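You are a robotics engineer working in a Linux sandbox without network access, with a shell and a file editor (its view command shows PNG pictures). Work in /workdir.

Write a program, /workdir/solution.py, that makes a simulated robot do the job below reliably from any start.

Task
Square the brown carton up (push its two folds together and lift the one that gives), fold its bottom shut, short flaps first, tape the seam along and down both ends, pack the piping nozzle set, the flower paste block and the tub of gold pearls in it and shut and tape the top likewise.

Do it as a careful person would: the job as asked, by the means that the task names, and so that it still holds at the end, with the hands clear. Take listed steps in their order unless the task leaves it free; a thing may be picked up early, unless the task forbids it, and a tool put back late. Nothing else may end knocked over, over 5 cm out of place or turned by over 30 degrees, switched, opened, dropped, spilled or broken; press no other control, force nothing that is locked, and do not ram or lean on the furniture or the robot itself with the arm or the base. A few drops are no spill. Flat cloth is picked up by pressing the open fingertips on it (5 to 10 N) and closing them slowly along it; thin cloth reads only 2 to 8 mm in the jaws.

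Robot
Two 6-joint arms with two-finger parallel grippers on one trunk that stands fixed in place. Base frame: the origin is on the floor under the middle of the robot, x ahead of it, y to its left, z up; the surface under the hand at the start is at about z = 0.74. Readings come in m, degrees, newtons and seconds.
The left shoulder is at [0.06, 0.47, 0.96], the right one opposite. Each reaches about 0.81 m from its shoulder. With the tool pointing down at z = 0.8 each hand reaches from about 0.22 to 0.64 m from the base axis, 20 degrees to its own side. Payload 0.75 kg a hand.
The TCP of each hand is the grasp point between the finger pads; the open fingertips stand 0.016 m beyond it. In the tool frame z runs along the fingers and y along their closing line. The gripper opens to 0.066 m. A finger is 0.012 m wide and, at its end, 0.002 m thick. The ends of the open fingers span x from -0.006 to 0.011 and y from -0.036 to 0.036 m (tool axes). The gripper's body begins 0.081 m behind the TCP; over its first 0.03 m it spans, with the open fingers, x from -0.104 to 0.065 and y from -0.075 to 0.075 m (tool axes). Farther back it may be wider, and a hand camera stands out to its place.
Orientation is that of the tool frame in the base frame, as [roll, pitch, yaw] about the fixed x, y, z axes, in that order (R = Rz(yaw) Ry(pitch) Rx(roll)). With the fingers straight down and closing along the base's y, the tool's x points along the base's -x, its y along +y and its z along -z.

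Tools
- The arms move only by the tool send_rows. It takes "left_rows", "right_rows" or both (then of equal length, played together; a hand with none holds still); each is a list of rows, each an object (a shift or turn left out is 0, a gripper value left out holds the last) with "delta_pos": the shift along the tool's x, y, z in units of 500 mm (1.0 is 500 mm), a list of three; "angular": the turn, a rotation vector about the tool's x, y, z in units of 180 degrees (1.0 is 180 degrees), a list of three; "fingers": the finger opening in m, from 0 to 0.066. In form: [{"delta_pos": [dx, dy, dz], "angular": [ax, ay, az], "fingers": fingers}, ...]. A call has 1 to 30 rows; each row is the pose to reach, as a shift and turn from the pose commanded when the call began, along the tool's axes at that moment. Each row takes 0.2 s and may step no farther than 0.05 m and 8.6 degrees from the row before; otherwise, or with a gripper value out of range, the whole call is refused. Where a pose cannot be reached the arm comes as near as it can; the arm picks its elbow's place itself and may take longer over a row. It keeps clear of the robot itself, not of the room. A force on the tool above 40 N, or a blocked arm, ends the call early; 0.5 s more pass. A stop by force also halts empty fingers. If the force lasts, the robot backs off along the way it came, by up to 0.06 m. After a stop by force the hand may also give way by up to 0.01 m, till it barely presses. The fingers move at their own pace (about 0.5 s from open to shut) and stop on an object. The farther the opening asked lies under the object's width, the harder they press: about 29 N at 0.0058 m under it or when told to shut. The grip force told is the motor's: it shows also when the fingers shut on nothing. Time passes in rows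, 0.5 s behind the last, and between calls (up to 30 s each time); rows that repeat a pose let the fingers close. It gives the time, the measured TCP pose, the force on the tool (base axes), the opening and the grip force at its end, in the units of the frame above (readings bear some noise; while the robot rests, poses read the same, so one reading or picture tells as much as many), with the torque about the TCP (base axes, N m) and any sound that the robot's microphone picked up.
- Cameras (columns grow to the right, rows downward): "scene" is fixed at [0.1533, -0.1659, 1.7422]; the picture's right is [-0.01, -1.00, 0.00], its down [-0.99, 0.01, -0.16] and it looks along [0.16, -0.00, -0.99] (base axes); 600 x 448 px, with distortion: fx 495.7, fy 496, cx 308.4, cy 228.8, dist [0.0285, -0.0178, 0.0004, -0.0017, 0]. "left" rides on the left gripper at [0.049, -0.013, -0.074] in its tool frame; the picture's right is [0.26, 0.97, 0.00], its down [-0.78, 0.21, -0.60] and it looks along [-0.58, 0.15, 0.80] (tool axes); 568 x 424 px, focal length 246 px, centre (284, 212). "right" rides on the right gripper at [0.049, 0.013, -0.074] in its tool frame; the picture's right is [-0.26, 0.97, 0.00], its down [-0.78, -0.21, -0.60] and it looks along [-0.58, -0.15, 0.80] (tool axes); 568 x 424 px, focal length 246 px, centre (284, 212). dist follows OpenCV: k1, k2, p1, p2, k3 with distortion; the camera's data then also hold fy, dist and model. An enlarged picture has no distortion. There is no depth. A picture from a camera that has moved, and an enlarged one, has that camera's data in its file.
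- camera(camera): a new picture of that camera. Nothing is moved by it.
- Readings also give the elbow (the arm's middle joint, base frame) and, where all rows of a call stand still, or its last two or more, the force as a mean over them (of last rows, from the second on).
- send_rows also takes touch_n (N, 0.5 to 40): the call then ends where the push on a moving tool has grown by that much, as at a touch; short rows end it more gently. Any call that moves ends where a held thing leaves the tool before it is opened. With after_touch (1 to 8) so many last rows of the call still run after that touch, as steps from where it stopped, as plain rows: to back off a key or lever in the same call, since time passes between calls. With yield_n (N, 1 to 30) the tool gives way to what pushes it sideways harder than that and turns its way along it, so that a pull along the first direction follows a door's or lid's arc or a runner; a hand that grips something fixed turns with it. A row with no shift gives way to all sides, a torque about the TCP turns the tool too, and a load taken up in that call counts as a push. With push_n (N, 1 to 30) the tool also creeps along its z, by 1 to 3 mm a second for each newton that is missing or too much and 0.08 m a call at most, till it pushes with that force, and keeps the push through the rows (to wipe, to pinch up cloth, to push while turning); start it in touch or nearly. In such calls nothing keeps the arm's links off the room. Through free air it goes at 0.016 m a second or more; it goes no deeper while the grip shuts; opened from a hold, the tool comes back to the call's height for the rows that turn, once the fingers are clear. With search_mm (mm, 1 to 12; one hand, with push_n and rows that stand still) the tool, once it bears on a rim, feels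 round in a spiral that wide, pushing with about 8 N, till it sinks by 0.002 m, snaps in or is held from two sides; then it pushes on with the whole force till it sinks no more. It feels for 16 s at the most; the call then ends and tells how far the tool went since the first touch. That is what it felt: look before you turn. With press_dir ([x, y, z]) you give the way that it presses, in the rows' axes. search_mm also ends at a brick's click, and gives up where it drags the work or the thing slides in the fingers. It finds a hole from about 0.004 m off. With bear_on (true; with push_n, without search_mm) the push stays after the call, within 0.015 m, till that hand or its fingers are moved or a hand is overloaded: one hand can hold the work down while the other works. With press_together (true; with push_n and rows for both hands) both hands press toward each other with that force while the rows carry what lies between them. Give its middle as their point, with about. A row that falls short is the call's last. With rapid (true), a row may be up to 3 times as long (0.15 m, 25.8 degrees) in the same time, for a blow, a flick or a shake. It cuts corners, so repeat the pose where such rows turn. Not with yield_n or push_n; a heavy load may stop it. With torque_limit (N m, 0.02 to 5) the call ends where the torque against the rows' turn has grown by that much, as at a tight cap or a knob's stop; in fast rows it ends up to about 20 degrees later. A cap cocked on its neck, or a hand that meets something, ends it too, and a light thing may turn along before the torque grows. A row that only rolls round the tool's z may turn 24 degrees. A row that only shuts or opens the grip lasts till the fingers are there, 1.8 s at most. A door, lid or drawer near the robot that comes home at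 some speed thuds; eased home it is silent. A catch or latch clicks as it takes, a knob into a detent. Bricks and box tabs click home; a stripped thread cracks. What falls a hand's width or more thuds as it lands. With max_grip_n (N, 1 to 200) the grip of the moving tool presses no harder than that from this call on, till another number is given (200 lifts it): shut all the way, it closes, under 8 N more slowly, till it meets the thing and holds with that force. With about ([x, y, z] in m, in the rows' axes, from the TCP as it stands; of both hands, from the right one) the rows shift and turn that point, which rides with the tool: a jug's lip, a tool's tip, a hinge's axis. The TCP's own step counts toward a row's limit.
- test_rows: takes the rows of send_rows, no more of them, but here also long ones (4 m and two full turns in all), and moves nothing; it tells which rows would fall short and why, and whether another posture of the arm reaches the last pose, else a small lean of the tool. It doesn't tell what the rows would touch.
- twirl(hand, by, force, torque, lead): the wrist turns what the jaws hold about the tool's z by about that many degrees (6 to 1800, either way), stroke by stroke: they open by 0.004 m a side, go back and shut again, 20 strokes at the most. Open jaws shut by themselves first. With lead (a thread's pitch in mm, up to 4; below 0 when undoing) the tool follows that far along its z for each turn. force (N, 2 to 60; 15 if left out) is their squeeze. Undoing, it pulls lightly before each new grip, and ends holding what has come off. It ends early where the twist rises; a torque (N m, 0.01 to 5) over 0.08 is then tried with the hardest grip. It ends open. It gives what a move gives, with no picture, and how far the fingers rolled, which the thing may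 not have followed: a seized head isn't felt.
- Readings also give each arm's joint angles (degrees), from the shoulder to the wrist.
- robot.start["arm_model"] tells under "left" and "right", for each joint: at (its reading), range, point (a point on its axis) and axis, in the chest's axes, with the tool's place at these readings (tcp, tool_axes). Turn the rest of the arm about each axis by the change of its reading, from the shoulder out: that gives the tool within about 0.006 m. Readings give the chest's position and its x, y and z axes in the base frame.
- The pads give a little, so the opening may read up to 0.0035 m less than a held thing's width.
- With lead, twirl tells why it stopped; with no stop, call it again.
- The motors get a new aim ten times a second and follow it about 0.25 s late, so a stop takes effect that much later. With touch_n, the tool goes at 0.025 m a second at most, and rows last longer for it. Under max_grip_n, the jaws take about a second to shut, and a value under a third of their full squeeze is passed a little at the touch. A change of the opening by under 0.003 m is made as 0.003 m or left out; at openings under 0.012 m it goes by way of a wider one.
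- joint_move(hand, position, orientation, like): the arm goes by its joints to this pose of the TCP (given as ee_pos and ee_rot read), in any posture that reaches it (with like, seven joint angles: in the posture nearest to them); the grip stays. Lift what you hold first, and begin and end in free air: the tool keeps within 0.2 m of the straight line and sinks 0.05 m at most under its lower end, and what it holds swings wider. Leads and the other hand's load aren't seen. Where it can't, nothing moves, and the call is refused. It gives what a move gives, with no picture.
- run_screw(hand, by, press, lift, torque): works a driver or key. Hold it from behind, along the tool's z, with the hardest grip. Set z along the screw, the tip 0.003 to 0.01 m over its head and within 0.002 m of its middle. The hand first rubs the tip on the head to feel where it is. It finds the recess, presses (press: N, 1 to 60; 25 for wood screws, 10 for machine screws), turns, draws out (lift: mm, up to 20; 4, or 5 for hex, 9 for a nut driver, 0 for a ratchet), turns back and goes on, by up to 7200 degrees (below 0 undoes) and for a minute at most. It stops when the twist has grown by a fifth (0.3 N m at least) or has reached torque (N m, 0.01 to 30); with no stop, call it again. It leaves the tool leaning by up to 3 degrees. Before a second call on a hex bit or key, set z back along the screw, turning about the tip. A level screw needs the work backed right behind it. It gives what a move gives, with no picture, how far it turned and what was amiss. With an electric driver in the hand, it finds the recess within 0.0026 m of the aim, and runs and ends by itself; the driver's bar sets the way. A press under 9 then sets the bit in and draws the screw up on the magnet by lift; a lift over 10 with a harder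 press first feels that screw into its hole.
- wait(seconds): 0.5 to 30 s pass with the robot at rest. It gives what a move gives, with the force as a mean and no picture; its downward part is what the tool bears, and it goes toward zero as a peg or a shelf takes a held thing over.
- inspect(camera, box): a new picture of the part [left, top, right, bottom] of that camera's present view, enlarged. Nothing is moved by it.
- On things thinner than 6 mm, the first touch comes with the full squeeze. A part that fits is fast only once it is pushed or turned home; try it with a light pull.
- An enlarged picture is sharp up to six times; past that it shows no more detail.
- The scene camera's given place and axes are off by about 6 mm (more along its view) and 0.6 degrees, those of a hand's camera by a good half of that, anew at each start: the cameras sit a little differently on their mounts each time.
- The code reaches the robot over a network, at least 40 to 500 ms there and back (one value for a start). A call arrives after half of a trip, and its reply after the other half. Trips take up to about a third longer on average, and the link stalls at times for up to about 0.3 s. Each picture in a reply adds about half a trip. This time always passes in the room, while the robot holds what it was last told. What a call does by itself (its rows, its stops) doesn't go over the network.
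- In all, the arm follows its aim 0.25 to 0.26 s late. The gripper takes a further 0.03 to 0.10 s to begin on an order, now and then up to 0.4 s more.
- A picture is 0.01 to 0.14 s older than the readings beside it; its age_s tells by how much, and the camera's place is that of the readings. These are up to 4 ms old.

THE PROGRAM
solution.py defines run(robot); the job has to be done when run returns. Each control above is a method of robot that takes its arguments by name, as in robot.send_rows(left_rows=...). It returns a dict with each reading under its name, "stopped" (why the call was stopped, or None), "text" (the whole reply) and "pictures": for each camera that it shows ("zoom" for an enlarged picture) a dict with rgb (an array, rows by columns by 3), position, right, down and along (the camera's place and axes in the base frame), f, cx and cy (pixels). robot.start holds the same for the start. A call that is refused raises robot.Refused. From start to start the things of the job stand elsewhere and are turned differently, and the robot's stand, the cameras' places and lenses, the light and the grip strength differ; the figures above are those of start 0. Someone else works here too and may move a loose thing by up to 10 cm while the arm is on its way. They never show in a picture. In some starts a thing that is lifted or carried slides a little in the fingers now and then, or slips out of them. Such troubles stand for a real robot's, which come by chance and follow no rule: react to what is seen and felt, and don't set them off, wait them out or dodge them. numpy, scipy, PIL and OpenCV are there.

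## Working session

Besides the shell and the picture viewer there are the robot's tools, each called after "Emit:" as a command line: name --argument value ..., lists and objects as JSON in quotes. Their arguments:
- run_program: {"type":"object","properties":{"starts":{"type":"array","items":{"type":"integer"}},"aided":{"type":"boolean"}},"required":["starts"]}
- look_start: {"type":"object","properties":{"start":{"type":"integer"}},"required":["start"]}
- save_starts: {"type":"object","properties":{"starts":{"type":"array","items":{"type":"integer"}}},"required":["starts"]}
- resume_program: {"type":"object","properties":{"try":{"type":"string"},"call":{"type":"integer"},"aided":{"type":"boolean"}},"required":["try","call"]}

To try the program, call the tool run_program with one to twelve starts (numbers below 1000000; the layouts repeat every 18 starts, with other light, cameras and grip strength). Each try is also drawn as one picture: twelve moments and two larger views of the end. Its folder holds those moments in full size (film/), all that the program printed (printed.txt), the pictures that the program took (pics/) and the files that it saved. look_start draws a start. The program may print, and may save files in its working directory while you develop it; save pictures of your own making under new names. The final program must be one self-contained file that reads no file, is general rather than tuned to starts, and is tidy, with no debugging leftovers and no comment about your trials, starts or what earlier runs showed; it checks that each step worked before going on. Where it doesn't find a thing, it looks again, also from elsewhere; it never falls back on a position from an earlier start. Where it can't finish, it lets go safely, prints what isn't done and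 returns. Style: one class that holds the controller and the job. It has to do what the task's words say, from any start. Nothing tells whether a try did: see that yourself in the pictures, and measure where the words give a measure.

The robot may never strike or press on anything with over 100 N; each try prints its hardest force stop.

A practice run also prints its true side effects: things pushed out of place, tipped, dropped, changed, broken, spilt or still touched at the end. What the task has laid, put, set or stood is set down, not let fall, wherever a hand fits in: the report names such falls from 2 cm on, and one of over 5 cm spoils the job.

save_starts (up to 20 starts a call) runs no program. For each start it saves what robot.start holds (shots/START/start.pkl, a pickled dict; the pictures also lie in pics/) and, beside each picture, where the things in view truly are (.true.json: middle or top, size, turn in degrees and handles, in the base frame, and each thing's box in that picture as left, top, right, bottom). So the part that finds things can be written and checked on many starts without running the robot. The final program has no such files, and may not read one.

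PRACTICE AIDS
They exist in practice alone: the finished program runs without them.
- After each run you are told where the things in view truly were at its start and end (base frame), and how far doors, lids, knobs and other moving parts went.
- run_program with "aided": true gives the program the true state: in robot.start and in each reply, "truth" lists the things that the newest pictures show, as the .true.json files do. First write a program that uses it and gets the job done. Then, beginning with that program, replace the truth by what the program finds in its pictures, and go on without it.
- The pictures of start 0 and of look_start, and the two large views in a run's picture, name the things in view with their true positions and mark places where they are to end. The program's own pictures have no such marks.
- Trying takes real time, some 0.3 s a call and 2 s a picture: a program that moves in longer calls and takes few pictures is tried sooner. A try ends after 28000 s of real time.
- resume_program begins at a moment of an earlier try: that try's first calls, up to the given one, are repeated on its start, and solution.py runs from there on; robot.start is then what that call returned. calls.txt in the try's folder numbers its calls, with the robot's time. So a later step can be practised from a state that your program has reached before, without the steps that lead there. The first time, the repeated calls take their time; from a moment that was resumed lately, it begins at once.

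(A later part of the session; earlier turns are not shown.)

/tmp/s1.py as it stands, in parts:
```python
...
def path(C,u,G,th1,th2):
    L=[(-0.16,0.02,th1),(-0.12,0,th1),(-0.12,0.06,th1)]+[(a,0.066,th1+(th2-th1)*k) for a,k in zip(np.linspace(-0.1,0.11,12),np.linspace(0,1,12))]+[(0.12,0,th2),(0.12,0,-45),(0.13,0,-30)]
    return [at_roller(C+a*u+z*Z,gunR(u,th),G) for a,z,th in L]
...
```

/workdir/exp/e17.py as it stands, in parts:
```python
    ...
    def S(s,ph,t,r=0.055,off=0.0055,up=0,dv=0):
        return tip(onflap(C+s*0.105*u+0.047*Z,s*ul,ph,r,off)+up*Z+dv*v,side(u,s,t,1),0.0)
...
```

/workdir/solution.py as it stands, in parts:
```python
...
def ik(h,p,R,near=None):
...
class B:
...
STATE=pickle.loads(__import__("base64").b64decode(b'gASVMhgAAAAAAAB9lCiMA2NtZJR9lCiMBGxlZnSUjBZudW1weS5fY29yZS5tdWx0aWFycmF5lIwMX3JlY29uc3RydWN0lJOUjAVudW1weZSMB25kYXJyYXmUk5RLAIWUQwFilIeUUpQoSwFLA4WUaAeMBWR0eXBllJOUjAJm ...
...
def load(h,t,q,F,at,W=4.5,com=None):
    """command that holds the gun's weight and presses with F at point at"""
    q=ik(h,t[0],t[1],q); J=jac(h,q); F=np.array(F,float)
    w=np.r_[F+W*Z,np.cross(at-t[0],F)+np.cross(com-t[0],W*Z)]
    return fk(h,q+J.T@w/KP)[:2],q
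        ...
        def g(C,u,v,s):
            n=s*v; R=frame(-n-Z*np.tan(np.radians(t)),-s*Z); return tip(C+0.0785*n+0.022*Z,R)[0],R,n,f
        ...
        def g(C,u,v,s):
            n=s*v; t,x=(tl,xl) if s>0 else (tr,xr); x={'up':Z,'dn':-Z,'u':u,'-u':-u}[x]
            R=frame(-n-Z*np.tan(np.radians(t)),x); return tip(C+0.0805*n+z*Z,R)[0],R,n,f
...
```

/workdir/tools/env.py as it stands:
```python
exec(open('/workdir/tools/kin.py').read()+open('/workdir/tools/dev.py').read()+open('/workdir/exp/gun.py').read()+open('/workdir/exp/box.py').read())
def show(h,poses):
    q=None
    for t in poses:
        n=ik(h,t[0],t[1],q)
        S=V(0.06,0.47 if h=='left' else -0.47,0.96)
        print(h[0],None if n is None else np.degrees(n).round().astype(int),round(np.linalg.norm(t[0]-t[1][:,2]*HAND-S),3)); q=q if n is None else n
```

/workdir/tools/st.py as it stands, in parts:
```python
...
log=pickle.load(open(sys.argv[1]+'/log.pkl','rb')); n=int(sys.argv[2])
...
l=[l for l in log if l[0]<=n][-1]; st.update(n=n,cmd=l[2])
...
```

```bash
mkdir -p /workdir/src /workdir/x; cd /workdir; cat > src/a_geom.py <<'E'
"""Square up a flat carton, tape its bottom, pack three things into it and tape its top."""
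from collections import namedtuple

import cv2
import numpy as np
from scipy.optimize import least_squares
from scipy.spatial.transform import Rotation

X, Y, Z = np.eye(3)
ZERO = np.zeros(3)
HANDS = ("left", "right")
SIDE = {"left": 1, "right": -1}
TABLE = 0.74


# ---------------------------------------------------------------- geometry

def vec(*values):
    return np.array(values, float)


def unit(a):
    return np.asarray(a, float) / np.linalg.norm(a)


def level(a):
    """The horizontal part of a vector."""
    return a * vec(1, 1, 0)


def sind(degrees):
    return np.sin(np.radians(degrees))


def cosd(degrees):
    return np.cos(np.radians(degrees))


def tand(degrees):
    return np.tan(np.radians(degrees))


def heading(degrees):
    return vec(cosd(degrees), sind(degrees), 0)


def bearing(a):
    return np.degrees(np.arctan2(a[1], a[0]))


def wrap(degrees, period=360):
    return (degrees + period / 2) % period - period / 2


def spin(axis, degrees):
    return Rotation.from_rotvec(np.radians(degrees) * unit(axis)).as_matrix()


def turn_between(a, b):
    """Rotation vector, in the axes of a, that turns orientation a into b."""
    return Rotation.from_matrix(a.T @ b).as_rotvec()


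def axes(z, x):
    """The orientation with this z axis and its x axis as near to x as can be."""
    z = unit(z)
    x = unit(x - z * (x @ z))
    return np.column_stack([x, np.cross(z, x), z])


# ---------------------------------------------------------------- the arms

UPPER_ARM, ELBOW_OFFSET, FOREARM, HAND = 0.30594, np.radians(11.31), 0.3, 0.1997
STIFFNESS = vec(70, 265, 227, 40, 37, 8)                # N m / rad
FRICTION = np.radians([0.18, 0.8, 0.5, 0.6, 0.2, 0.2])  # how far a joint trails its command
SAG = np.radians([0, 0.45, 0.07, 0, 0, 0])              # how far it hangs beyond it
TIP = vec(0.0025, 0, 0.016)                             # the fingertips, in tool axes
OPEN = 0.066

# A wanted state of a hand: TCP, orientation, opening, the force it exerts and where (tool axes).
Goal = namedtuple("Goal", "p R fingers force at", defaults=(None, ZERO, TIP))


def tip_goal(point, R, fingers=None, force=ZERO):
    """The goal that puts the middle of the fingertips at this point."""
    return Goal(point - R @ TIP, R, fingers, force)


def shifted(goal, by):
    return goal._replace(p=goal.p + by)


def about_y(a):
    return np.array([[np.cos(a), 0, np.sin(a)], [0, 1, 0], [-np.sin(a), 0, np.cos(a)]])


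def about_z(a):
    return np.array([[np.cos(a), -np.sin(a), 0], [np.sin(a), np.cos(a), 0], [0, 0, 1]])


def shoulder(hand):
    return vec(0.06, 0.47 * SIDE[hand], 0.96)


def forward(hand, q):
    """TCP, orientation, and a point on and the axis of each joint."""
    m, base = -SIDE[hand], shoulder(hand)
    waist = about_z(m * q[0])
    elbow = base + waist @ about_y(q[1] + ELBOW_OFFSET)[:, 2] * UPPER_ARM
    fore = waist @ about_y(q[1] + q[2])
    wrist = elbow + fore[:, 2] * FOREARM
    rolled = fore @ about_z(m * q[3])
    bent = rolled @ about_y(q[4])
    R = bent @ about_z(m * q[5])
    points = np.array([base, base, elbow, wrist, wrist, wrist])
    joint_axes = np.array([m * Z, waist[:, 1], waist[:, 1], m * fore[:, 2], rolled[:, 1], m * bent[:, 2]])
    return wrist + R[:, 2] * HAND, R, points, joint_axes


def jacobian(hand, q):
    p, _, points, joint_axes = forward(hand, q)
    return np.vstack([np.cross(joint_axes, p - points).T, joint_axes.T])


def stretch(hand, p, R):
    """Distance from shoulder to wrist at this pose."""
    return np.linalg.norm(p - R[:, 2] * HAND - shoulder(hand))


def inverse(hand, p, R, near=None):
    """Joint angles for a pose: those nearest to `near`, else those with the wrist bent down."""
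    m, w = -SIDE[hand], p - R[:, 2] * HAND - shoulder(hand)
    d = min(np.linalg.norm(w), UPPER_ARM + FOREARM - 0.002)
    waist, slope = m * np.arctan2(w[1], w[0]), np.arctan2(np.hypot(w[0], w[1]), w[2])
    upper = slope - np.arccos((UPPER_ARM ** 2 + d * d - FOREARM ** 2) / (2 * UPPER_ARM * d)) - ELBOW_OFFSET
    fore = slope + np.arccos((FOREARM ** 2 + d * d - UPPER_ARM ** 2) / (2 * FOREARM * d))
    M = (about_z(m * waist) @ about_y(fore)).T @ R
    both = [vec(waist, upper, fore - upper, m * np.arctan2(s * M[1, 2], s * M[0, 2]),
                s * np.arccos(np.clip(M[2, 2], -1, 1)), m * np.arctan2(s * M[2, 1], -s * M[2, 0])) for s in (1, -1)]
    if near is None:
        return both[0]
    for q in both:
        q[[3, 5]] += 2 * np.pi * np.round((near - q)[[3, 5]] / (2 * np.pi))
    return min(both, key=lambda q: np.abs(q - near).sum())

E
cat > src/c_ctrl.py <<'E'

class Setback(Exception):
    """A step did not come out as it should."""


class CartonJob:
    def __init__(self, robot):
        self.robot = robot
        self.now = robot.start
        self.sent = {h: self.pose(h) for h in HANDS}        # the pose last commanded
        self.want = {h: Goal(*self.pose(h)) for h in HANDS}  # the state last aimed at
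        self.model = {h: self.joints(h) for h in HANDS}     # its joint angles
        self.drag = {h: np.zeros(6) for h in HANDS}         # which way each joint last moved
        self.trim = {h: np.zeros(6) for h in HANDS}
        self.load = {h: (0.0, ZERO) for h in HANDS}         # weight carried and its centre (tool axes)
        self.friction = {h: FRICTION for h in HANDS}
        self.slack = set()                                  # hands whose push a stop has undone

    # ------------------------------------------------------------ controller

    def call(self, name, **arguments):
        reply = getattr(self.robot, name)(**arguments)
        if "left_ee_pos" in reply:
            self.now = reply
        return reply

    def pose(self, hand):
        return vec(*self.now[hand + "_ee_pos"]), Rotation.from_euler("xyz", self.now[hand + "_ee_rot"], degrees=True).as_matrix()

    def joints(self, hand):
        return np.radians(np.delete(self.now[hand + "_joint angles"], 2))

    def opening(self, hand):
        return self.now[hand + "_opening"]

    def command(self, hand, goal, q, drag):
        """The pose to ask for so that the soft arm comes to rest at the goal and exerts its force."""
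        weight, centre = self.load[hand]
        wrench = np.r_[goal.force + weight * Z, np.cross(goal.R @ goal.at, goal.force) + np.cross(goal.R @ centre, weight * Z)]
        give = jacobian(hand, q).T @ wrench / STIFFNESS
        return forward(hand, q + give + self.friction[hand] * drag - SAG + self.trim[hand])[:2]

    def plan(self, paths, step, turn, by_joints):
        """Cuts the hands' paths into rows of equal number: (leg, {hand: (goal, joints)})."""
        here = {h: (self.want[h], self.model[h]) for h in paths}
        rows = []
        for leg in range(max(map(len, paths.values()))):
            ends = {h: path[min(leg, len(path) - 1)] for h, path in paths.items()}
            ways, count = {}, 1
            for h, end in ends.items():
                start, q = here[h]
                ways[h] = (start, q, turn_between(start.R, end.R), inverse(h, end.p, end.R))
                count = max(count, np.linalg.norm(end.p - start.p) / step, np.degrees(np.linalg.norm(ways[h][2])) / turn,
                            np.linalg.norm(end.force - start.force) / 2.5,
                            np.degrees(np.abs(ways[h][3] - q).max()) / turn if by_joints else 0)
            count = int(np.ceil(count - 1e-6))
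            for k in np.arange(1, count + 1) / count:
                for h, end in ends.items():
                    start, q0, rotation, q1 = ways[h]
                    if by_joints:
                        q = q0 + (q1 - q0) * k
                        p, R = forward(h, q)[:2]
                    else:
                        p, R = start.p + (end.p - start.p) * k, start.R @ Rotation.from_rotvec(rotation * k).as_matrix()
                        q = inverse(h, p, R, here[h][1])
                    here[h] = (end._replace(p=p, R=R, force=start.force + (end.force - start.force) * k), q)
                rows.append((leg, dict(here)))
        return rows

    def play(self, rows, options):
        """Sends planned rows. Returns the leg on which the robot stopped and why, or None."""
        hands, last, queue = list(rows[0][1]), dict(self.sent), []
        for leg, row in rows:
            aims = {}
            for h, (goal, q) in row.items():
                self.drag[h] = np.clip(self.drag[h] + (q - self.model[h]) / 0.004, -1, 1)
                self.want[h], self.model[h] = goal, q
                aims[h] = self.command(h, goal, q, self.drag[h])
            turns = {h: turn_between(last[h][1], aims[h][1]) for h in hands}
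            parts = int(max(max(np.linalg.norm(aims[h][0] - last[h][0]) / 0.0495,
                                np.degrees(np.linalg.norm(turns[h])) / 8.5) for h in hands)) + 1
            for k in np.arange(1, parts + 1) / parts:
                queue.append((leg, {h: (last[h][0] + (aims[h][0] - last[h][0]) * k,
                                        last[h][1] @ Rotation.from_rotvec(turns[h] * k).as_matrix(),
                                        row[h][0].fingers) for h in hands}))
            last.update(aims)
        self.slack -= set(hands)
        for first in range(0, len(queue), 30):
            batch, arguments = queue[first:first + 30], dict(options)
            for h in hands:
                p0, R0 = self.sent[h]
                arguments[h + "_rows"] = [
                    {"delta_pos": (R0.T @ (p - p0) / 0.5).tolist(), "angular": (turn_between(R0, R) / np.pi).tolist(),
                     **({} if fingers is None else {"fingers": float(fingers)})} for p, R, fingers in (r[h] for _, r in batch)]
                self.sent[h] = batch[-1][1][h][:2]
            why = self.call("send_rows", **arguments)["stopped"]
            if why:
                leg = min(batch, key=lambda r: sum(np.linalg.norm(r[1][h][0] - self.pose(h)[0]) for h in hands))[0]
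                self.take_stop(hands)
                return leg, why
        return None

    def take_stop(self, moving):
        """After a stop the robot holds both hands where they are."""
        for h in HANDS:
            self.sent[h] = self.pose(h)
            if h in moving:
                self.want[h], self.model[h] = Goal(*self.pose(h)), self.joints(h)
            else:
                self.slack.add(h)

    def move(self, left=None, right=None, step=0.03, turn=7.5, rest=0, by_joints=False, **options):
        """Leads one or both hands through goals. Returns why it was stopped, or None."""
        paths = {h: [g] if isinstance(g, Goal) else list(g) for h, g in zip(HANDS, (left, right)) if g is not None}
        for _ in range(4):
            paths.update({h: [self.want[h]._replace(fingers=None)] for h in self.slack if h not in paths})
            rows = self.plan(paths, step, turn, by_joints)
            stop = self.play(rows + rows[-1:] * rest, options)
            if stop is None:
                return None
            leg, why = stop
            if "left the tool" not in why or any(self.load[h][0] for h in paths):
                break
            paths = {h: path[min(leg, len(path) - 1):] for h, path in paths.items()}
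        return why

    def go(self, left=None, right=None, **how):
        """A move that must not be stopped."""
        why = self.move(left, right, **how)
        if why:
            raise Setback(why)

    def grip(self, hand, fingers, **options):
        self.move(**{hand: self.want[hand]._replace(fingers=fingers)}, rest=3, **options)
        return self.opening(hand)

    def settle(self, *hands):
        """Takes out what is left of the error of hands that stand in free air."""
        off = [h for h in hands if np.linalg.norm(self.pose(h)[0] - self.want[h].p) > 0.003]
        for h in off:
            self.trim[h] = np.clip(self.trim[h] + self.model[h] - self.joints(h), -0.03, 0.03)
            self.model[h] = self.joints(h)
        if off:
            self.move(**{h: self.want[h] for h in off}, rest=1)

E
cat > tools/dev2.py <<'E'

import pickle, sys
np.set_printoptions(precision=4,suppress=True,linewidth=220)
def mm(a): return np.round(np.asarray(a)*1e3).astype(int)
class Dev(CartonJob):
    def __init__(s,robot,state=None):
        s.truth={}; s.seen=[]; s.n=0; s.log=[]; s.dry=robot.__class__.__name__=='F'
        super().__init__(robot)
        if state and 'cmd' in state:
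            s.sent=dict(state['cmd']); s.n=state['n']; s.truth=state['truth']
        elif state: s.__dict__.update({k:v for k,v in state.items() if k not in('dry',)}); s.want={h:Goal(*g) for h,g in s.want.items()}; s.revive()
        s.eat(robot.start)
    def revive(s):
        for k,v in list(s.__dict__.items()):
            if isinstance(v,dict) and '__nt' in v: s.__dict__[k]=globals()[v['__nt']](*v['v'])
    def eat(s,r):
        for t in r.get('truth',[]) or []: s.truth[t['name'].replace('brown carton ','')]=t
        if r.get('pictures'): s.seen=[t['name'].replace('brown carton ','') for t in r.get('truth',[]) or []]
    def call(s,name,**kw):
        r=super().call(name,**kw); s.n+=1; s.eat(r)
        if 'left_ee_pos' in r and name not in('camera','inspect'):
            s.log.append((s.n,name,dict(s.sent),{k:v for k,v in r.items() if k not in('pictures','text','truth')},{h:tuple(g) for h,g in s.want.items()},{h:d.copy() for h,d in s.drag.items()}))
            extra=[l for l in r['text'].split('\n') if l and not l.startswith(('stops so far','stopped','clock','left_','right_','chest','left joints allow','right joints allow'))]
            if extra: print('  !!',s.n,str(extra)[:150])
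            if r['stopped']: print('  STOP',s.n,r['stopped'][:100])
        elif name in('camera','inspect'): s.log.append((s.n,name,kw,r.get('truth'),{k:v for k,v in s.now.items() if k not in('pictures','text','truth')}))
        return r
    def mark(s,name):
        d={k:({'__nt':type(v).__name__,'v':tuple(v)} if hasattr(v,'_fields') else v) for k,v in s.__dict__.items() if k not in('robot','now','log')}; d['want']={h:tuple(g) for h,g in s.want.items()}
        pickle.dump(d,open(f'state_{name}.pkl','wb')); print('MARK',name,s.n,'t%.0f'%s.now['clock']); s.dump()
    def dump(s): pickle.dump(s.log,open('log.pkl','wb'))
    def rep(s,*hs):
        for h in hs:
            p,R=s.pose(h); g=s.want[h]
            print(f"{s.n} {h[0].upper()} p{mm(p)} e{mm(p-g.p)} a{np.round(np.degrees(R@turn_between(g.R,R)))} F{np.round(s.now[h+'_contact_force']).astype(int)} o{s.opening(h)*1e3:.1f} q{np.round(np.degrees(s.joints(h))).astype(int)}")
    def pic(s,cam='scene',box=None):
        if box is None: return s.call('camera',camera=cam)['pictures'][cam]
        return s.call('inspect',camera=cam,box=[int(b) for b in box])['pictures']['zoom']
    def zoom(s,p,half=0.2):
        if not hasattr(s,'cam0'): s.cam0={k:v for k,v in (s.robot.start.get('pictures',{}).get('scene') or s.pic()).items() if k!='rgb'}
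        c=s.cam0; d=np.array(p)-c['position']; z=d@c['along']; u=c['f']*(d@c['right'])/z+c['cx']; v=c['f']*(d@c['down'])/z+c['cy']; w=c['f']*half/z
        return s.pic('scene',[max(0,u-w*4/3),max(0,v-w),min(599,u+w*4/3),min(447,v+w)])
    def tr(s,items=False):
        o=[]
        for k in s.seen:
            t=s.truth[k]
            if 'now' in t and (abs(t['now'])<0.5 or k in('back wall','right wall') and 'left wall' in s.seen): continue
            if 'now' in t: o.append(''.join(w[0] for w in k.split()).upper().rstrip('F')+f"={t['now']:.0f}" if 'flap' in k else f"{k[0].upper()}W={t['now']:.0f}")
            elif k in('brown carton','red tape gun') or items and k in ITEMN: o.append(f"{k[-3:]}{mm(t['centre'])}y{t['yaw']:.0f}t{t['tilt']:.0f}")
        print('   T',' '.join(sorted(o)))
    def boxf(s):
        T={k:s.truth[k] for k in s.seen}
        a=-unit(sum(vec(*T[k]['axis']) for k in T if k.endswith('wall')))
        u=unit(sum(g*vec(*T[k]['axis']) for k,g in(('front bottom flap',1),('back bottom flap',-1),('front top flap',-1),('back top flap',1)) if k in T))
        u=unit(u-a*(u@a)); w=np.cross(a,u)
        th=T['left wall']['now'] if 'left wall' in T else T['right wall']['now'] if 'right wall' in T else 180-T['back wall']['now']
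        return vec(*T['brown carton']['centre'])+0.00175*w+0.075*(-cosd(th)*u+sind(th)*w),u,a,w,th
    def tbox(s,guess):
        s.pic(); s.tr()
        if s.dry: return guess
        C,u=s.boxf()[:2]; u=unit(level(u)); return Carton(C,u*np.sign(u@guess.u))
ITEMN=('piping nozzle set','flower paste block','tub of gold pearls')
def U(g): return heading(g+90)
E
cat > tools/mk2.py <<'E'
import sys,base64,glob
# mk2.py exp.py [state.pkl]
src=''.join(open(f).read() for f in sorted(glob.glob('/workdir/src/[a-y]_*.py')))+open('/workdir/tools/dev2.py').read()
st='None'
if len(sys.argv)>2: st='pickle.loads(__import__("base64").b64decode(%r))'%base64.b64encode(open(sys.argv[2],'rb').read())
src+='\nSTATE='+st+'\n'+open(sys.argv[1]).read()
open('/workdir/solution.py','w').write(src)
E
cat > src/b_things.py <<'E'

# ---------------------------------------------------------------- the things

HALF_LENGTH, HALF_WIDTH, CARD = 0.105, 0.075, 0.0035    # the carton, inside
SHORT_HINGE, LONG_HINGE, FLAP = 0.047, 0.051, 0.075     # hinges above its middle, length of the flaps
ON_FLAPS, ON_BOTTOM = TABLE + 0.126, TABLE + 0.0545     # height of its middle


class Carton(namedtuple("Carton", "centre u")):
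    """A standing carton; u runs along its seam towards the left, v across it away from the robot."""

    @property
    def v(self):
        return np.cross(self.u, Z)

    def at(self, along, across, up):
        return self.centre + along * self.u + across * self.v + up * Z

E
sed -n 1,200p tools/st.py; cat tools/lg.py
```

```text
import sys,pickle,glob
log=pickle.load(open(sys.argv[1]+'/log.pkl','rb')); n=int(sys.argv[2])
f=glob.glob(sys.argv[1]+'/state_*.pkl'); st=pickle.load(open(f[0],'rb'))
l=[l for l in log if l[0]<=n][-1]; st.update(n=n,cmd=l[2])
for e in log:
    if e[0]<=n:
        for t in e[3].get('truth',[]) or []: st['truth'][t['name'].replace('brown carton ','')]=t
pickle.dump(st,open('/tmp/st.pkl','wb'))
import sys,pickle
exec(open('/workdir/tools/env.py').read())
log=pickle.load(open(sys.argv[1]+'/log.pkl','rb'))
for n,name,cmd,r in log:
    if int(sys.argv[2])<=n<=int(sys.argv[3]):
        for h in HANDS:
            if len(sys.argv)>4 and h[0] not in sys.argv[4]: continue
            q=np.radians(np.delete(r[h+'_joint angles'],2)); qc=ik(h,*cmd[h],q)
            print(n,h[0],'e',np.round((np.array(r[h+'_ee_pos'])-cmd[h][0])*1e3).astype(int),'dq',None if qc is None else np.degrees(q-qc).round(1),'F',np.round(r[h+'_contact_force']).astype(int),'T',np.round(r[h+'_wrist_torque'],1),'o',round(r[h+'_opening']*1e3,1))
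```

```bash
cd /workdir; cat > tools/body.py <<'E'
import numpy as np
def _box(x,y,z,d=12):
    g=[np.linspace(a,b,max(2,int((b-a)/d)+1)) for a,b in(x,y,z)]; P=np.stack(np.meshgrid(*g,indexing='ij'),-1)
    m=np.ones(P.shape[:3],bool); m[1:-1,1:-1,1:-1]=False; return P[m]/1e3
def hand_points(h,op):
    c=-13 if h=='left' else 13; o=op*500
    P=[_box((-25,25),(-75,75),(-100,-73)),_box((-104,-65),(-22,22),(-125,-90)),_box((-121,-80),(-22,22),(-140,-118)),_box((-70,-20),(-15,15),(-135,-105)),_box((42,65),(c-13,c+13),(-88,-62)),_box((20,45),(-10,10),(-100,-82)),_box((-22,22),(-28,28),(-200,-100))]
    for s in(1,-1):
        for z,hx,t in((16,6,3),(0,8,7),(-20,16,14),(-40,28,26),(-60,30,27)):
            P.append(np.array([[x,s*(o+y),z] for x in(-hx,0,hx) for y in(0,t)])/1e3)
    return np.vstack(P)
def body(G,h,q,op):
    p,R,J,_=G['forward'](h,q); H=hand_points(h,op)@R.T+p; t=np.linspace(0,1,14)[:,None]
    A=np.vstack([J[1]+(J[2]-J[1])*t,J[2]+(J[3]-J[2])*t]); return np.vstack([H,A]),np.r_[np.zeros(len(H)),np.full(14,.04),np.full(14,.032)],len(H)
def gap(a,b):
    from scipy.spatial.distance import cdist
    return (cdist(a[0],b[0])-a[1][:,None]-b[1][None]).min()
def plate(a):
    P,r,n=a; P,r=np.vstack([P[:n],P[n+8:]]),np.r_[r[:n],r[n+8:]]
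    return (np.hypot(np.maximum(P[:,0]-0.174,0),np.maximum(P[:,2]-0.86,0))-r).min()
E
cat > tools/dry2.py <<'E'
"""dry run of solution.py (new core). usage: dry2.py runs/X callno [v] | dry2.py start N [v]"""
import sys,pickle,runpy,numpy as np,os,json,glob
sys.path.insert(0,'/workdir/tools')
from body import *
from scipy.spatial.transform import Rotation as Rot
QLO=np.radians([-175,-104,2,-172,-105,-172]); QHI=np.radians([175,70,178,172,126,172])
G=runpy.run_path('/workdir/solution.py'); ST=G.get('STATE'); n=int(sys.argv[2]); fk,ik=G['forward'],G['inverse']
if sys.argv[1]=='start':
    last={k:v for k,v in pickle.load(open(f'/workdir/shots/{n}/start.pkl','rb')).items() if k!='pictures'}
    last['truth']=[t for f in glob.glob(f'/workdir/shots/{n}/pics/*.true.json') for t in json.load(open(f))['things']]; n=0
else:
    log=[l for l in pickle.load(open(sys.argv[1]+'/log.pkl','rb')) if l[1] not in('camera','inspect')]; last=([l for l in log if l[0]<=n] or log[:1])[-1][3]
os.makedirs('/tmp/dry',exist_ok=True); os.chdir('/tmp/dry')
class F:
    class Refused(Exception): pass
    def __init__(s):
        s.d=dict(last); s.d['truth']=list(ST['truth'].values()) if ST else last.get('truth',[])
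        s.c={h:((ST.get('cmd') or ST['sent'])[h] if ST and ST["n"]==n else (np.array(last[h+'_ee_pos']),Rot.from_euler('xyz',last[h+'_ee_rot'],degrees=True).as_matrix())) for h in('left','right')}
        s.q={h:np.radians(np.delete(last[h+'_joint angles'],2)) for h in s.c}; s.k=n; s.t=0; s.start=s.out()
    def out(s):
        for h in s.c:
            s.d[h+'_ee_pos']=list(s.c[h][0]); s.d[h+'_ee_rot']=list(Rot.from_matrix(s.c[h][1]).as_euler('xyz',degrees=True)); s.d[h+'_joint angles']=list(np.insert(np.degrees(s.q[h]),2,0))
        c=dict(rgb=np.zeros((448,600,3),np.uint8),position=np.array([.15,-.16,1.74]),right=np.array([0,-1.,0]),down=np.array([-.99,0,-.16]),along=np.array([.16,0,-.99]),f=495,cx=300,cy=224)
        return dict(s.d,clock=s.t,stopped=None,text='',pictures={k:c for k in('scene','left','right','zoom')})
    def send_rows(s,**kw):
        s.k+=1; S=dict(s.c); N=max(len(kw.get(h+'_rows') or []) for h in s.c); bad={}
        def note(k,v): bad[k]=min(bad.get(k,1e9),v)
        assert N<=30
        for i in range(N):
            for h in s.c:
                if not kw.get(h+'_rows'): continue
                r=kw[h+'_rows'][i]; p0,R0=S[h]
                p=p0+R0@np.array(r.get('delta_pos',[0,0,0]))*.5; R=R0@Rot.from_rotvec(np.array(r.get('angular',[0,0,0]))*np.pi).as_matrix()
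                assert np.linalg.norm(p-s.c[h][0])<=.05 and np.degrees(Rot.from_matrix(R.T@s.c[h][1]).magnitude())<=8.6
                s.c[h]=(p,R); q=ik(h,p,R,s.q[h])
                if 'fingers' in r: s.d[h+'_opening']=r['fingers']
                if q[2]<np.radians(46): note(h[0]+' q3',np.degrees(q[2]))
                if abs(q[4])<np.radians(10): note(h[0]+' q5',abs(np.degrees(q[4])))
                for j in np.where((q<QLO)|(q>QHI))[0]: note(h[0]+' LIMIT q%d'%(j+1),-abs(np.degrees(q[j])))
                if np.abs(q-s.q[h]).max()>0.45: note(h[0]+' jump',-np.degrees(np.abs(q-s.q[h]).max()))
                s.q[h]=q
            if i%2==0 or i==N-1:
                B={h:body(G,h,s.q[h],s.d[h+'_opening']) for h in s.c}; g=gap(B['left'],B['right'])
                if g<0.02: note('arms',g*1e3)
                for h in s.c:
                    if plate(B[h])<0.02: note(h[0]+' plate',plate(B[h])*1e3)
                    z=(B[h][0][:,2]-B[h][1]).min()-0.74
                    if z<0.008: note(h[0]+' table',z*1e3)
        if bad: print('>>>',s.k,{k:round(v) for k,v in bad.items()},file=sys.stderr if len(sys.argv)<4 else sys.stdout)
        s.t+=0.8+0.2*N
        return s.out()
    def wait(s,seconds): s.k+=1; s.t+=seconds; return s.out()
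    def __getattr__(s,k):
        def f(**kw): s.k+=1; s.t+=0.4; return s.out()
        return f
r=F(); o=sys.stdout
if len(sys.argv)<4: sys.stdout=open('/dev/null','w')
G['run'](r); print('dry ok, calls to',r.k,'sim s',round(r.t),file=o)
E
cat > x/f1.py <<'E'
def item_R(long_axis,lean):
    """tool x along the item, leaning towards the camera's side"""
    return axes(-Z*cosd(lean)-long_axis*sind(lean),long_axis)
def park(b,name,to):
    t=b.truth[name]; c=vec(*t['centre']); top=t['foot_top_z'][1]; a=heading(t['yaw']); a=a*np.sign(a@vec(-1,1,0))
    R=item_R(a,5); p=level(c)+(top-0.003)*Z
    b.go(left=Goal(p+0.12*Z,R,OPEN),by_joints=True); b.go(left=Goal(p+0.04*Z,R)); b.rep('left'); b.pic('left')
    b.go(left=Goal(p,R),step=0.012); b.rep('left'); b.grip('left',0); b.rep('left')
    b.load['left']=(1.0,ZERO); R2=item_R(Y,5); q=vec(*to,p[2])
    b.go(left=Goal(p+0.08*Z,R),step=0.02); b.rep('left'); b.go(left=[Goal(q+0.08*Z,R2),Goal(q+0.02*Z,R2)],step=0.02); b.go(left=Goal(q,R2),step=0.008); b.rep('left')
    b.load['left']=(0,ZERO); b.grip('left',OPEN); b.go(left=Goal(q+0.1*Z,R2)); b.pic(); b.tr(True)
def run(robot):
    b=Dev(robot,STATE); box=b.tbox(Carton(vec(.374,-.03,ON_FLAPS),U(67))); box=Carton(level(box.centre)+ON_FLAPS*Z,box.u)
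    b.go(left=Goal(vec(.35,.3,1.1),item_R(-X,10)),right=Goal(vec(.33,-.4,1.05),axes(-Z+Y,-X),0.0),by_joints=True)
    park(b,'piping nozzle set',(0.47,0.37)); b.mark('a')
    def pads(box,gap=0.0,up=0.0,F=0.0,tilt=0.0,roll=0.0,f=None):
        o={}
        for h,s in SIDE.items():
            n=s*box.v; R=spin(box.v,-roll)@axes(-n*cosd(tilt)-Z*sind(tilt),box.u)
            o[h]=tip_goal(box.at(0,0,up)+(HALF_WIDTH+CARD+gap)*n,R,f,-F*n)
        return o
    def mv(*L,**k):
        b.go(**{h:[l[h] for l in L] for h in HANDS},**k)
    def show(): b.rep(*HANDS); b.pic(); b.tr()
    T=dict(tilt=45,f=0.0)
    mv(pads(box,0.05,0.12,**T),by_joints=True); mv(pads(box,0.04,0.035,**T),pads(box,0.012,0.035,**T)); mv(pads(box,0.002,0.035,7,**T),step=0.006); show()
    to=Carton(vec(0.345,0.02,ON_FLAPS),U(88))
    mv(pads(box,0.002,0.05,7,**T),pads(to,0.002,0.05,7,**T),pads(to,0.002,0.033,7,**T),step=0.012,turn=4); b.rep(*HANDS)
    mv(pads(to,0.002,0.033,0,**T),pads(to,0.03,0.035,0,**T),step=0.012)
    box=b.tbox(to); box=Carton(level(box.centre)+0.831*Z,box.u); b.mark('b')
    mv(pads(box,0.03,0.01,f=0.05),pads(box,0.012,0,f=0.05),step=0.02); b.settle(*HANDS); b.rep(*HANDS); b.zoom(box.at(0,0.2,0),0.13)
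    mv(pads(box,0.002,0,8),step=0.006); show()
    mv(pads(box,0.002,0.075,8),step=0.015); show()
    mv(*[pads(box,0.002,0.075,8,roll=r) for r in range(10,91,10)],turn=5); show()
    mv(*[pads(box,0.002,0.075,8,roll=r) for r in range(100,181,10)],turn=5); show()
    mv(pads(box,0.002,0.02,8,roll=180),step=0.015); mv(pads(box,0.002,-0.003,8,roll=180),step=0.006); show()
    mv(pads(box,0.002,0,0,roll=180),pads(box,0.03,0.005,0,roll=180),pads(box,0.06,0.15,0,roll=180),step=0.015); show(); b.mark('c')
E
python3 tools/mk2.py x/f1.py runs/038_start15/state_a.pkl && python3 tools/dry2.py runs/038_start15 221 v
```

```text
   T BB=90 BT=4 FB=90 FT=-1 LB=90 LW=88 RB=90 gun[ 440 -515  769]y29t0 ton[341 -99 866]y-23t90
226 L p[334 259 813] e[-4  0 -4] a[0. 1. 0.] F[-2  2  0] o66.0 q[ 37  14 124   3  37 -17]
228 L p[334 260 774] e[-4  1 -3] a[0. 1. 0.] F[-2  2  0] o66.0 q[ 37  20 125   3  30 -18]
229 L p[334 260 774] e[-4  1 -3] a[0. 1. 0.] F[-2  2  0] o0.0 q[ 37  20 125   3  30 -18]
230 L p[343 256 868] e[ 5 -3 11] a[-1. -2. -0.] F[-2  2  0] o0.0 q[ 37   7 121   1  45 -17]
232 L p[467 370 774] e[-3  0 -3] a[-0.  0.  0.] F[-2  2  0] o0.0 q[ 11  31 104   8  44 -84]
   T BB=90 BT=4 FB=90 FT=-1 LB=90 LW=88 RB=90 gun[ 440 -515  769]y29t0 ock[458 254 757]y19t0 rls[557 218 772]y-65t0 set[338 259 760]y-52t0 ton[341 -99 866]y-23t90
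MARK a 235 t26
238 L p[391  30 917] e[-21 -24   5] a[-2.  1. -2.] F[-2  2  0] o0.0 q[38 35 77 51 66 -9]
238 R p[ 341 -107  917] e[0 8 5] a[ 1. -1.  0.] F[ 1  0 -3] o0.0 q[ 46   7 124  69  16   5]
   T BB=90 BT=4 FB=90 FT=-1 LB=90 LW=88 RB=90 gun[ 440 -515  769]y29t0 ton[341 -99 866]y-23t90
240 L p[338 100 910] e[-12 -12   0] a[-1.  1. -1.] F[-2  2  0] o0.0 q[ 38  14 114  64  42 -11]
240 R p[335 -63 910] e[-9  8  0] a[1. 1. 0.] F[ 1  0 -3] o0.0 q[ 44  16 111  64  35  -3]
   T BB=90 BT=4 FB=90 FT=-1 LB=90 LW=88 RB=90 gun[ 440 -515  769]y29t0 ton[341 -99 866]y-23t90
MARK b 242 t39
244 L p[346 128 837] e[-6  2  6] a[ 0. -0. -1.] F[-2  2  0] o50.0 q[ 26  45 120 112  85 -77]
244 R p[339 -88 837] e[-5 -2  6] a[ 0. -0.  1.] F[ 1  0 -3] o50.0 q[ 33  45 120 124  82 -78]
246 L p[341 105 836] e[-10 -11   5] a[-0. -0. -2.] F[-2  2  0] o50.0 q[ 29  46 118 115  84 -76]
246 R p[334 -67 835] e[-10  10   4] a[ 0. -0.  2.] F[ 1  0 -3] o50.0 q[ 37  47 118 126  81 -78]
   T BB=90 BT=4 FB=90 FT=-1 LB=90 LW=88 RB=90 gun[ 440 -515  769]y29t0 ton[341 -99 866]y-23t90
248 L p[333 108 914] e[-18  -8   8] a[ 0. -1. -3.] F[-2  2  0] o50.0 q[ 29  31 124 112  80 -68]
248 R p[327 -69 915] e[-17   7   9] a[ 0. -1.  3.] F[ 1  0 -3] o50.0 q[ 37  31 123 123  76 -70]
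   T BB=90 BT=4 FB=90 FT=-1 LB=90 LW=88 RB=90 gun[ 440 -515  769]y29t0 ton[341 -99 866]y-23t90
250 L p[332 108 917] e[-17  -8   8] a[-0. -1. -3.] F[-2  2  0] o50.0 q[  30   30  124  113   80 -158]
250 R p[326 -69 918] e[-15   7  10] a[ 0. -1.  2.] F[ 1  0 -3] o50.0 q[  37   31  124  124   75 -160]
   T BB=90 BT=4 FB=90 FT=-1 LB=90 LW=88 RB=90 gun[ 440 -515  769]y29t0 ton[341 -99 866]y-23t90
>>> 252 {'l LIMIT q6': -249, 'r LIMIT q6': -251}
252 L p[331 108 908] e[-15  -8   2] a[-0.  0. -2.] F[-2  2  0] o50.0 q[  30   32  125  114   80 -249]
252 R p[324 -70 908] e[-15   7   2] a[ 0. -0.  2.] F[ 1  0 -3] o50.0 q[  37   32  124  125   76 -251]
   T BB=90 BT=4 FB=90 FT=-1 LB=90 LW=88 RB=90 gun[ 440 -515  769]y29t0 ton[341 -99 866]y-23t90
>>> 254 {'l LIMIT q6': -255, 'r LIMIT q6': -257}
>>> 255 {'l LIMIT q6': -258, 'r LIMIT q6': -259}
255 L p[334 106 831] e[-11 -10   3] a[-1. -0. -2.] F[-2  2  0] o50.0 q[  30   47  119  115   85 -258]
255 R p[328 -67 832] e[-11  10   4] a[ 1. -1.  2.] F[ 1  0 -3] o50.0 q[  37   47  118  127   82 -259]
   T BB=90 BT=4 FB=90 FT=-1 LB=90 LW=88 RB=90 gun[ 440 -515  769]y29t0 ton[341 -99 866]y-23t90
>>> 257 {'l LIMIT q6': -258, 'r LIMIT q6': -260}
257 L p[342 178 985] e[-6  3  4] a[ 0. -0. -1.] F[-2  2  0] o50.0 q[  18   15  131  102   81 -237]
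257 R p[ 331 -138  985] e[-6 -4  4] a[-0. -1.  1.] F[ 1  0 -3] o50.0 q[  26   14  132  113   75 -240]
   T BB=90 BT=4 FB=90 FT=-1 LB=90 LW=88 RB=90 gun[ 440 -515  769]y29t0 ton[341 -99 866]y-23t90
MARK c 258 t64
dry ok, calls to 258 sim s 64
```

```bash
cd /workdir; sed -i 's/R=spin(box.v,-roll)/R=spin(box.v,roll)/; s/0\.002,0\.075,8/0.002,0.085,8/g' x/f1.py; python3 tools/mk2.py x/f1.py runs/038_start15/state_a.pkl && python3 tools/dry2.py runs/038_start15 221
```

```text
dry ok, calls to 258 sim s 65
```

Emit:
resume_program --try "038_start15" --call 221 --aided true

```text
start 15: the program ran to its end; ended at 447 s after 38 calls; force stops 0; side effects: none; picture: runs/043_start15/film.png
truly, at the start (base frame, m): brown carton middle [0.429, 0.009, 0.742], turned -82.0 degrees; piping nozzle set middle [0.338, 0.259, 0.76], turned -52.0 degrees; brown carton inside top [0.385, 0.002, 0.818], turned -82.0 degrees; flower paste block middle [0.457, 0.253, 0.757], turned 19.0 degrees; tub of gold pearls middle [0.557, 0.218, 0.772], turned -65.0 degrees; brown carton back bottom flap middle [0.363, -0.153, 0.751], turned to 0.0 degrees (shut 90.0, open 0.0); brown carton back wall middle [0.451, -0.14, 0.751], turned to 178.0 degrees (shut 90.0, open 0.0); brown carton front bottom flap middle [0.341, -0.004, 0.742], turned to 0.0 degrees (shut 90.0, open 0.0); brown carton left bottom flap middle [0.34, 0.026, 0.748], turned to 0.0 degrees (shut 90.0, open 0.0); brown carton left wall middle [0.424, 0.038, 0.748], turned to 2.0 degrees (shut 90.0, open 0.0); brown carton back top flap middle [0.539, -0.127, 0.751], turned to 0.0 degrees (shut 90.0, open 0.0); brown carton front top flap middle [0.517, 0.022, 0.742], turned to 0.0 degrees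 (shut 90.0, open 0.0); brown carton left top flap middle [0.508, 0.051, 0.748], turned to 0.0 degrees (shut 90.0, open 0.0); red tape gun middle [0.421, -0.368, 0.769], turned 25.0 degrees; carton leaflet middle [0.738, -0.047, 0.873], turned -94.0 degrees
truly, at the end (base frame, m): brown carton middle [0.366, -0.062, 0.792], turned -163.0 degrees; piping nozzle set middle [0.469, 0.37, 0.76], turned -89.0 degrees; brown carton inside top [0.344, 0.012, 0.748], turned -163.0 degrees; flower paste block middle [0.458, 0.254, 0.757], turned 19.0 degrees; tub of gold pearls middle [0.557, 0.218, 0.772], turned -65.0 degrees; brown carton back top flap middle [0.316, 0.08, 0.881], turned to 4.6 degrees (shut 90.0, open 0.0); brown carton front top flap middle [0.366, -0.062, 0.881], turned to -0.0 degrees (shut 90.0, open 0.0); brown carton left top flap middle [0.443, 0.043, 0.877], turned to -0.1 degrees (shut 90.0, open 0.0); brown carton right top flap middle [0.239, -0.021, 0.877], turned to 0.0 degrees (shut 90.0, open 0.0); brown carton back wall middle [0.315, 0.083, 0.792], turned to 92.4 degrees (shut 90.0, open 0.0); brown carton left wall middle [0.443, 0.043, 0.792], turned to 87.6 degrees (shut 90.0, open 0.0); brown carton right wall middle [0.239, -0.021, 0.792], turned to 87.6 degrees (shut 90.0, open 0.0); brown carton back bottom flap middle [0.326, 0.047, 0.742], turned to 90.1 degrees (shut 90.0, open 0.0); brown carton front bottom flap middle [0.355, -0.025, 0.742], turned to 90.2 degrees (shut 90.0, open 0.0); brown carton left bottom flap middle [0.407, 0.03, 0.746], turned to 89.9 degrees (shut 90.0, open 0.0); brown carton right bottom flap middle [0.275, -0.008, 0.746], turned to 89.9 degrees (shut 90.0, open 0.0)
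truly, parts that move: brown carton back bottom flap turns from 90 (shut) to 0 (open) degrees: 0 at the start, 0 to 90.3 on the way, 90.1 at the end; brown carton back wall turns from 90 (shut) to 0 (open) degrees: 178 at the start, 92.4 to 178 on the way, 92.4 at the end; brown carton front bottom flap turns from 90 (shut) to 0 (open) degrees: 0 at the start, 0 to 90.2 on the way, 90.2 at the end; brown carton left bottom flap turns from 90 (shut) to 0 (open) degrees: 0 at the start, 0 to 90 on the way, 89.9 at the end; brown carton left wall turns from 90 (shut) to 0 (open) degrees: 2 at the start, 2 to 87.6 on the way, 87.6 at the end; brown carton back top flap turns from 90 (shut) to 0 (open) degrees: 0 at the start, 0 to 8 on the way, 4.6 at the end; brown carton front top flap turns from 90 (shut) to 0 (open) degrees: 0 at the start, -0.2 to 0 on the way, -0 at the end; brown carton left top flap turns from 90 (shut) to 0 (open) degrees: 0 at the start, -0.1 to 0 on the way, -0.1 at the end
 0 -6] o51.2 q[ 37   7 121   1  45 -17]
232 L p[470 370 781] e[ 0 -1  4] a[-1. -0.  0.] F[1 0 4] o51.2 q[ 11  30 104   8  45 -84]
   T BB=90 BT=4 FB=90 LB=90 LW=88 RB=90 gun[ 440 -515  769]y29t0 ock[458 254 757]y19t0 rls[557 218 772]y-65t0 set[469 370 760]y-89t0 ton[341 -99 866]y-23t90
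MARK a 235 t413
238 L p[414  56 916] e[2 2 4] a[-0.  0.  1.] F[-4 15  2] o0.0 q[35 35 78 50 66 -8]
238 R p[ 343 -116  912] e[ 2 -1 -1] a[-0. -0. -0.] F[ -8 -14   2] o0.0 q[ 45   7 125  70  16   5]
   T BB=90 BT=5 FB=90 LB=90 LW=88 RB=90 ton[345 -99 866]y-23t90
240 L p[351 112 914] e[0 1 3] a[-0.  0.  1.] F[2 9 3] o0.0 q[ 36  14 114  62  41 -10]
240 R p[346 -72 910] e[2 0 0] a[ 0.  1. -1.] F[ 1 -9  3] o0.0 q[ 42  16 111  63  35  -3]
   T BB=90 BT=5 FB=90 LB=90 LW=88 RB=90 ton[343 -57 866]y0t90
MARK b 242 t424
244 L p[348 126 831] e[-2 -1  0] a[ 0. -0. -1.] F[ 1 -1  3] o50.4 q[ 26  46 121 114  84 -78]
244 R p[342 -88 829] e[-6 -1 -2] a[-1.  0.  1.] F[ 1  0 -4] o50.2 q[ 33  47 118 121  82 -77]
247 L p[352 117 833] e[1 1 2] a[-0. -0.  0.] F[-4 13  6] o50.6 q[ 28  46 120 116  84 -78]
247 R p[349 -78 833] e[ 1 -1  2] a[-0. -0. -0.] F[ -3 -12   4] o50.0 q[ 34  47 116 123  81 -76]
   T BB=90 BT=4 FB=90 LB=90 LW=88 RB=90 ton[349 -61 866]y0t90
249 L p[344 115 917] e[-6 -1  1] a[ 0. -0. -1.] F[ 4  6 -4] o50.4 q[ 28  30 125 114  79 -67]
249 R p[344 -78 910] e[-5 -2 -5] a[-1. -0.  1.] F[ 5 -5 -9] o50.4 q[ 34  32 121 120  75 -68]
   T BB=90 BT=4 FB=90 LB=90 LW=88 RB=90 ton[342 -64 944]y0t88
251 L p[352 121 915] e[4 5 2] a[ 0. -0.  1.] F[2 9 0] o50.4 q[ 27  30 125 115  79  22]
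251 R p[340 -78 912] e[-6 -1 -2] a[-0.  0.  1.] F[ 1 -8 -2] o50.4 q[ 34  32 122 121  76  22]
   T BB=90 BT=4 FB=90 LB=90 LW=88 ton[372 -59 936]y-91t103
253 L p[341 115 921] e[-5 -2  5] a[-0. -1. -1.] F[ 2  8 -2] o50.6 q[ 29  29 126 115  79 111]
253 R p[352 -86 911] e[ 8 -9 -5] a[-1. -0. -2.] F[  7  -7 -10] o50.4 q[ 33  32 123 122  75 111]
   T BB=90 BT=8 FB=90 LB=90 LW=88 RB=90 ton[373 -66 900]y-159t97
256 L p[344 116 831] e[-1  0  3] a[-0. -1. -1.] F[-5 14  7] o50.8 q[ 28  47 120 117  84 101]
256 R p[354 -86 825] e[11 -9 -3] a[-1. -0. -2.] F[ -1 -15   0] o50.6 q[ 33  48 117 124  81 102]
   T BB=90 BT=8 FB=90 LB=90 LW=88 RB=90 ton[377 -64 813]y-158t97
258 L p[342 175 981] e[-4  1  0] a[ 0. -1. -1.] F[ 6 -2 -5] o50.4 q[ 18  16 131 104  81 122]
258 R p[ 338 -136  980] e[-4 -2 -1] a[-1. -0.  1.] F[ 4  3 -4] o50.2 q[ 26  16 130 111  76 121]
   T BB=90 BT=5 FB=90 LB=90 LW=88 RB=90 ton[366 -62 792]y-163t90
MARK c 259 t447
```

```bash
cd /workdir
cat > x/cal1.py <<'E'
exec(BODY)
REST={'left':Goal(vec(.27,.50,1.08),axes(-Z,-X)),'right':Goal(vec(.22,-.62,1.12),axes(-Z,vec(-1,0.8,0)))}
def views(h,c,leafx,n,seed):
    rng=np.random.default_rng(seed); m=SIDE[h]; al=vec(-.58,.15*m,.80); cam=vec(.049,-.013*m,-.074); L=[]; G=globals()
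    def ok(q):
        B=body(G,h,q,0.066); P=B[0]
        return (P[:,2]-B[1]).min()>0.83 and plate(B)>0.03 and (P[:,0]-np.clip(P[:,2]-0.74,0,0.3)*0.5<leafx-0.13).all() and (P[:,1]*m>-0.28).all()
    while len(L)<150:
        R=Rotation.random(random_state=rng).as_matrix(); d=R@al
        if d[2]>-0.6 or R[2,2]>0.05: continue
        p=c-d*rng.uniform(0.24,0.34)-R@cam
        if not 0.3<stretch(h,p,R)<0.53: continue
        q=inverse(h,p,R)
        if abs(q[3])>2.3 or not 0.35<q[4]<1.9 or abs(q[5])>2.6 or not ok(q): continue
        L.append(q)
    L=np.array(L); S=[0]; W=vec(3,2,2,1,1.5,0.7)
    while len(S)<n: S.append(int(np.argmax(np.min([np.linalg.norm((L-L[i])*W,axis=1) for i in S],0))))
    q=inverse(h,*REST[h][:2]); out=[]
    while S:
        S.sort(key=lambda i:np.abs(L[i]-q).max())
        for i in S:
            if all(ok(q+(L[i]-q)*k) for k in np.linspace(0,1,8)[1:]): break
        else: break
        S.remove(i); q=L[i]; out.append(Goal(*forward(h,q)[:2]))
    return out
def run(robot):
    b=Dev(robot,STATE)
    b.go(**{h:shifted(b.want[h],max(0,1.05-b.want[h].p[2])*Z) for h in HANDS}); b.go(**REST,by_joints=True); b.pic()
    t=b.truth['brown carton']; u=heading(t['yaw']+180); c=vec(*t['centre'])-0.075*u; lx=b.truth['carton leaflet']['centre'][0]
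    b.zoom(c,0.2); b.zoom(vec(*b.truth['flower paste block']['centre']),0.2); b.zoom(vec(*b.truth['red tape gun']['centre']),0.2)
    for h in HANDS:
        for g in views(h,c,lx,13,1):
            b.go(**{h:g},by_joints=True,rest=1); b.pic(h)
        b.go(**{h:Goal(b.want[h].p+0.08*Z,b.want[h].R)}); b.go(**{h:REST[h]},by_joints=True)
    b.dump()
E
python3 - <<'E'
s=open('/workdir/x/cal1.py').read()
open('/workdir/x/cal1b.py','w').write(s.replace('exec(BODY)',open('/workdir/tools/body.py').read()))
E
python3 tools/mk2.py x/cal1b.py; for s in 1 9 12 15; do python3 tools/dry2.py start $s; done
```

```text
dry ok, calls to 65 sim s 134
dry ok, calls to 59 sim s 119
dry ok, calls to 65 sim s 134
dry ok, calls to 63 sim s 127
>>> 1 {'l q3': 45}
```

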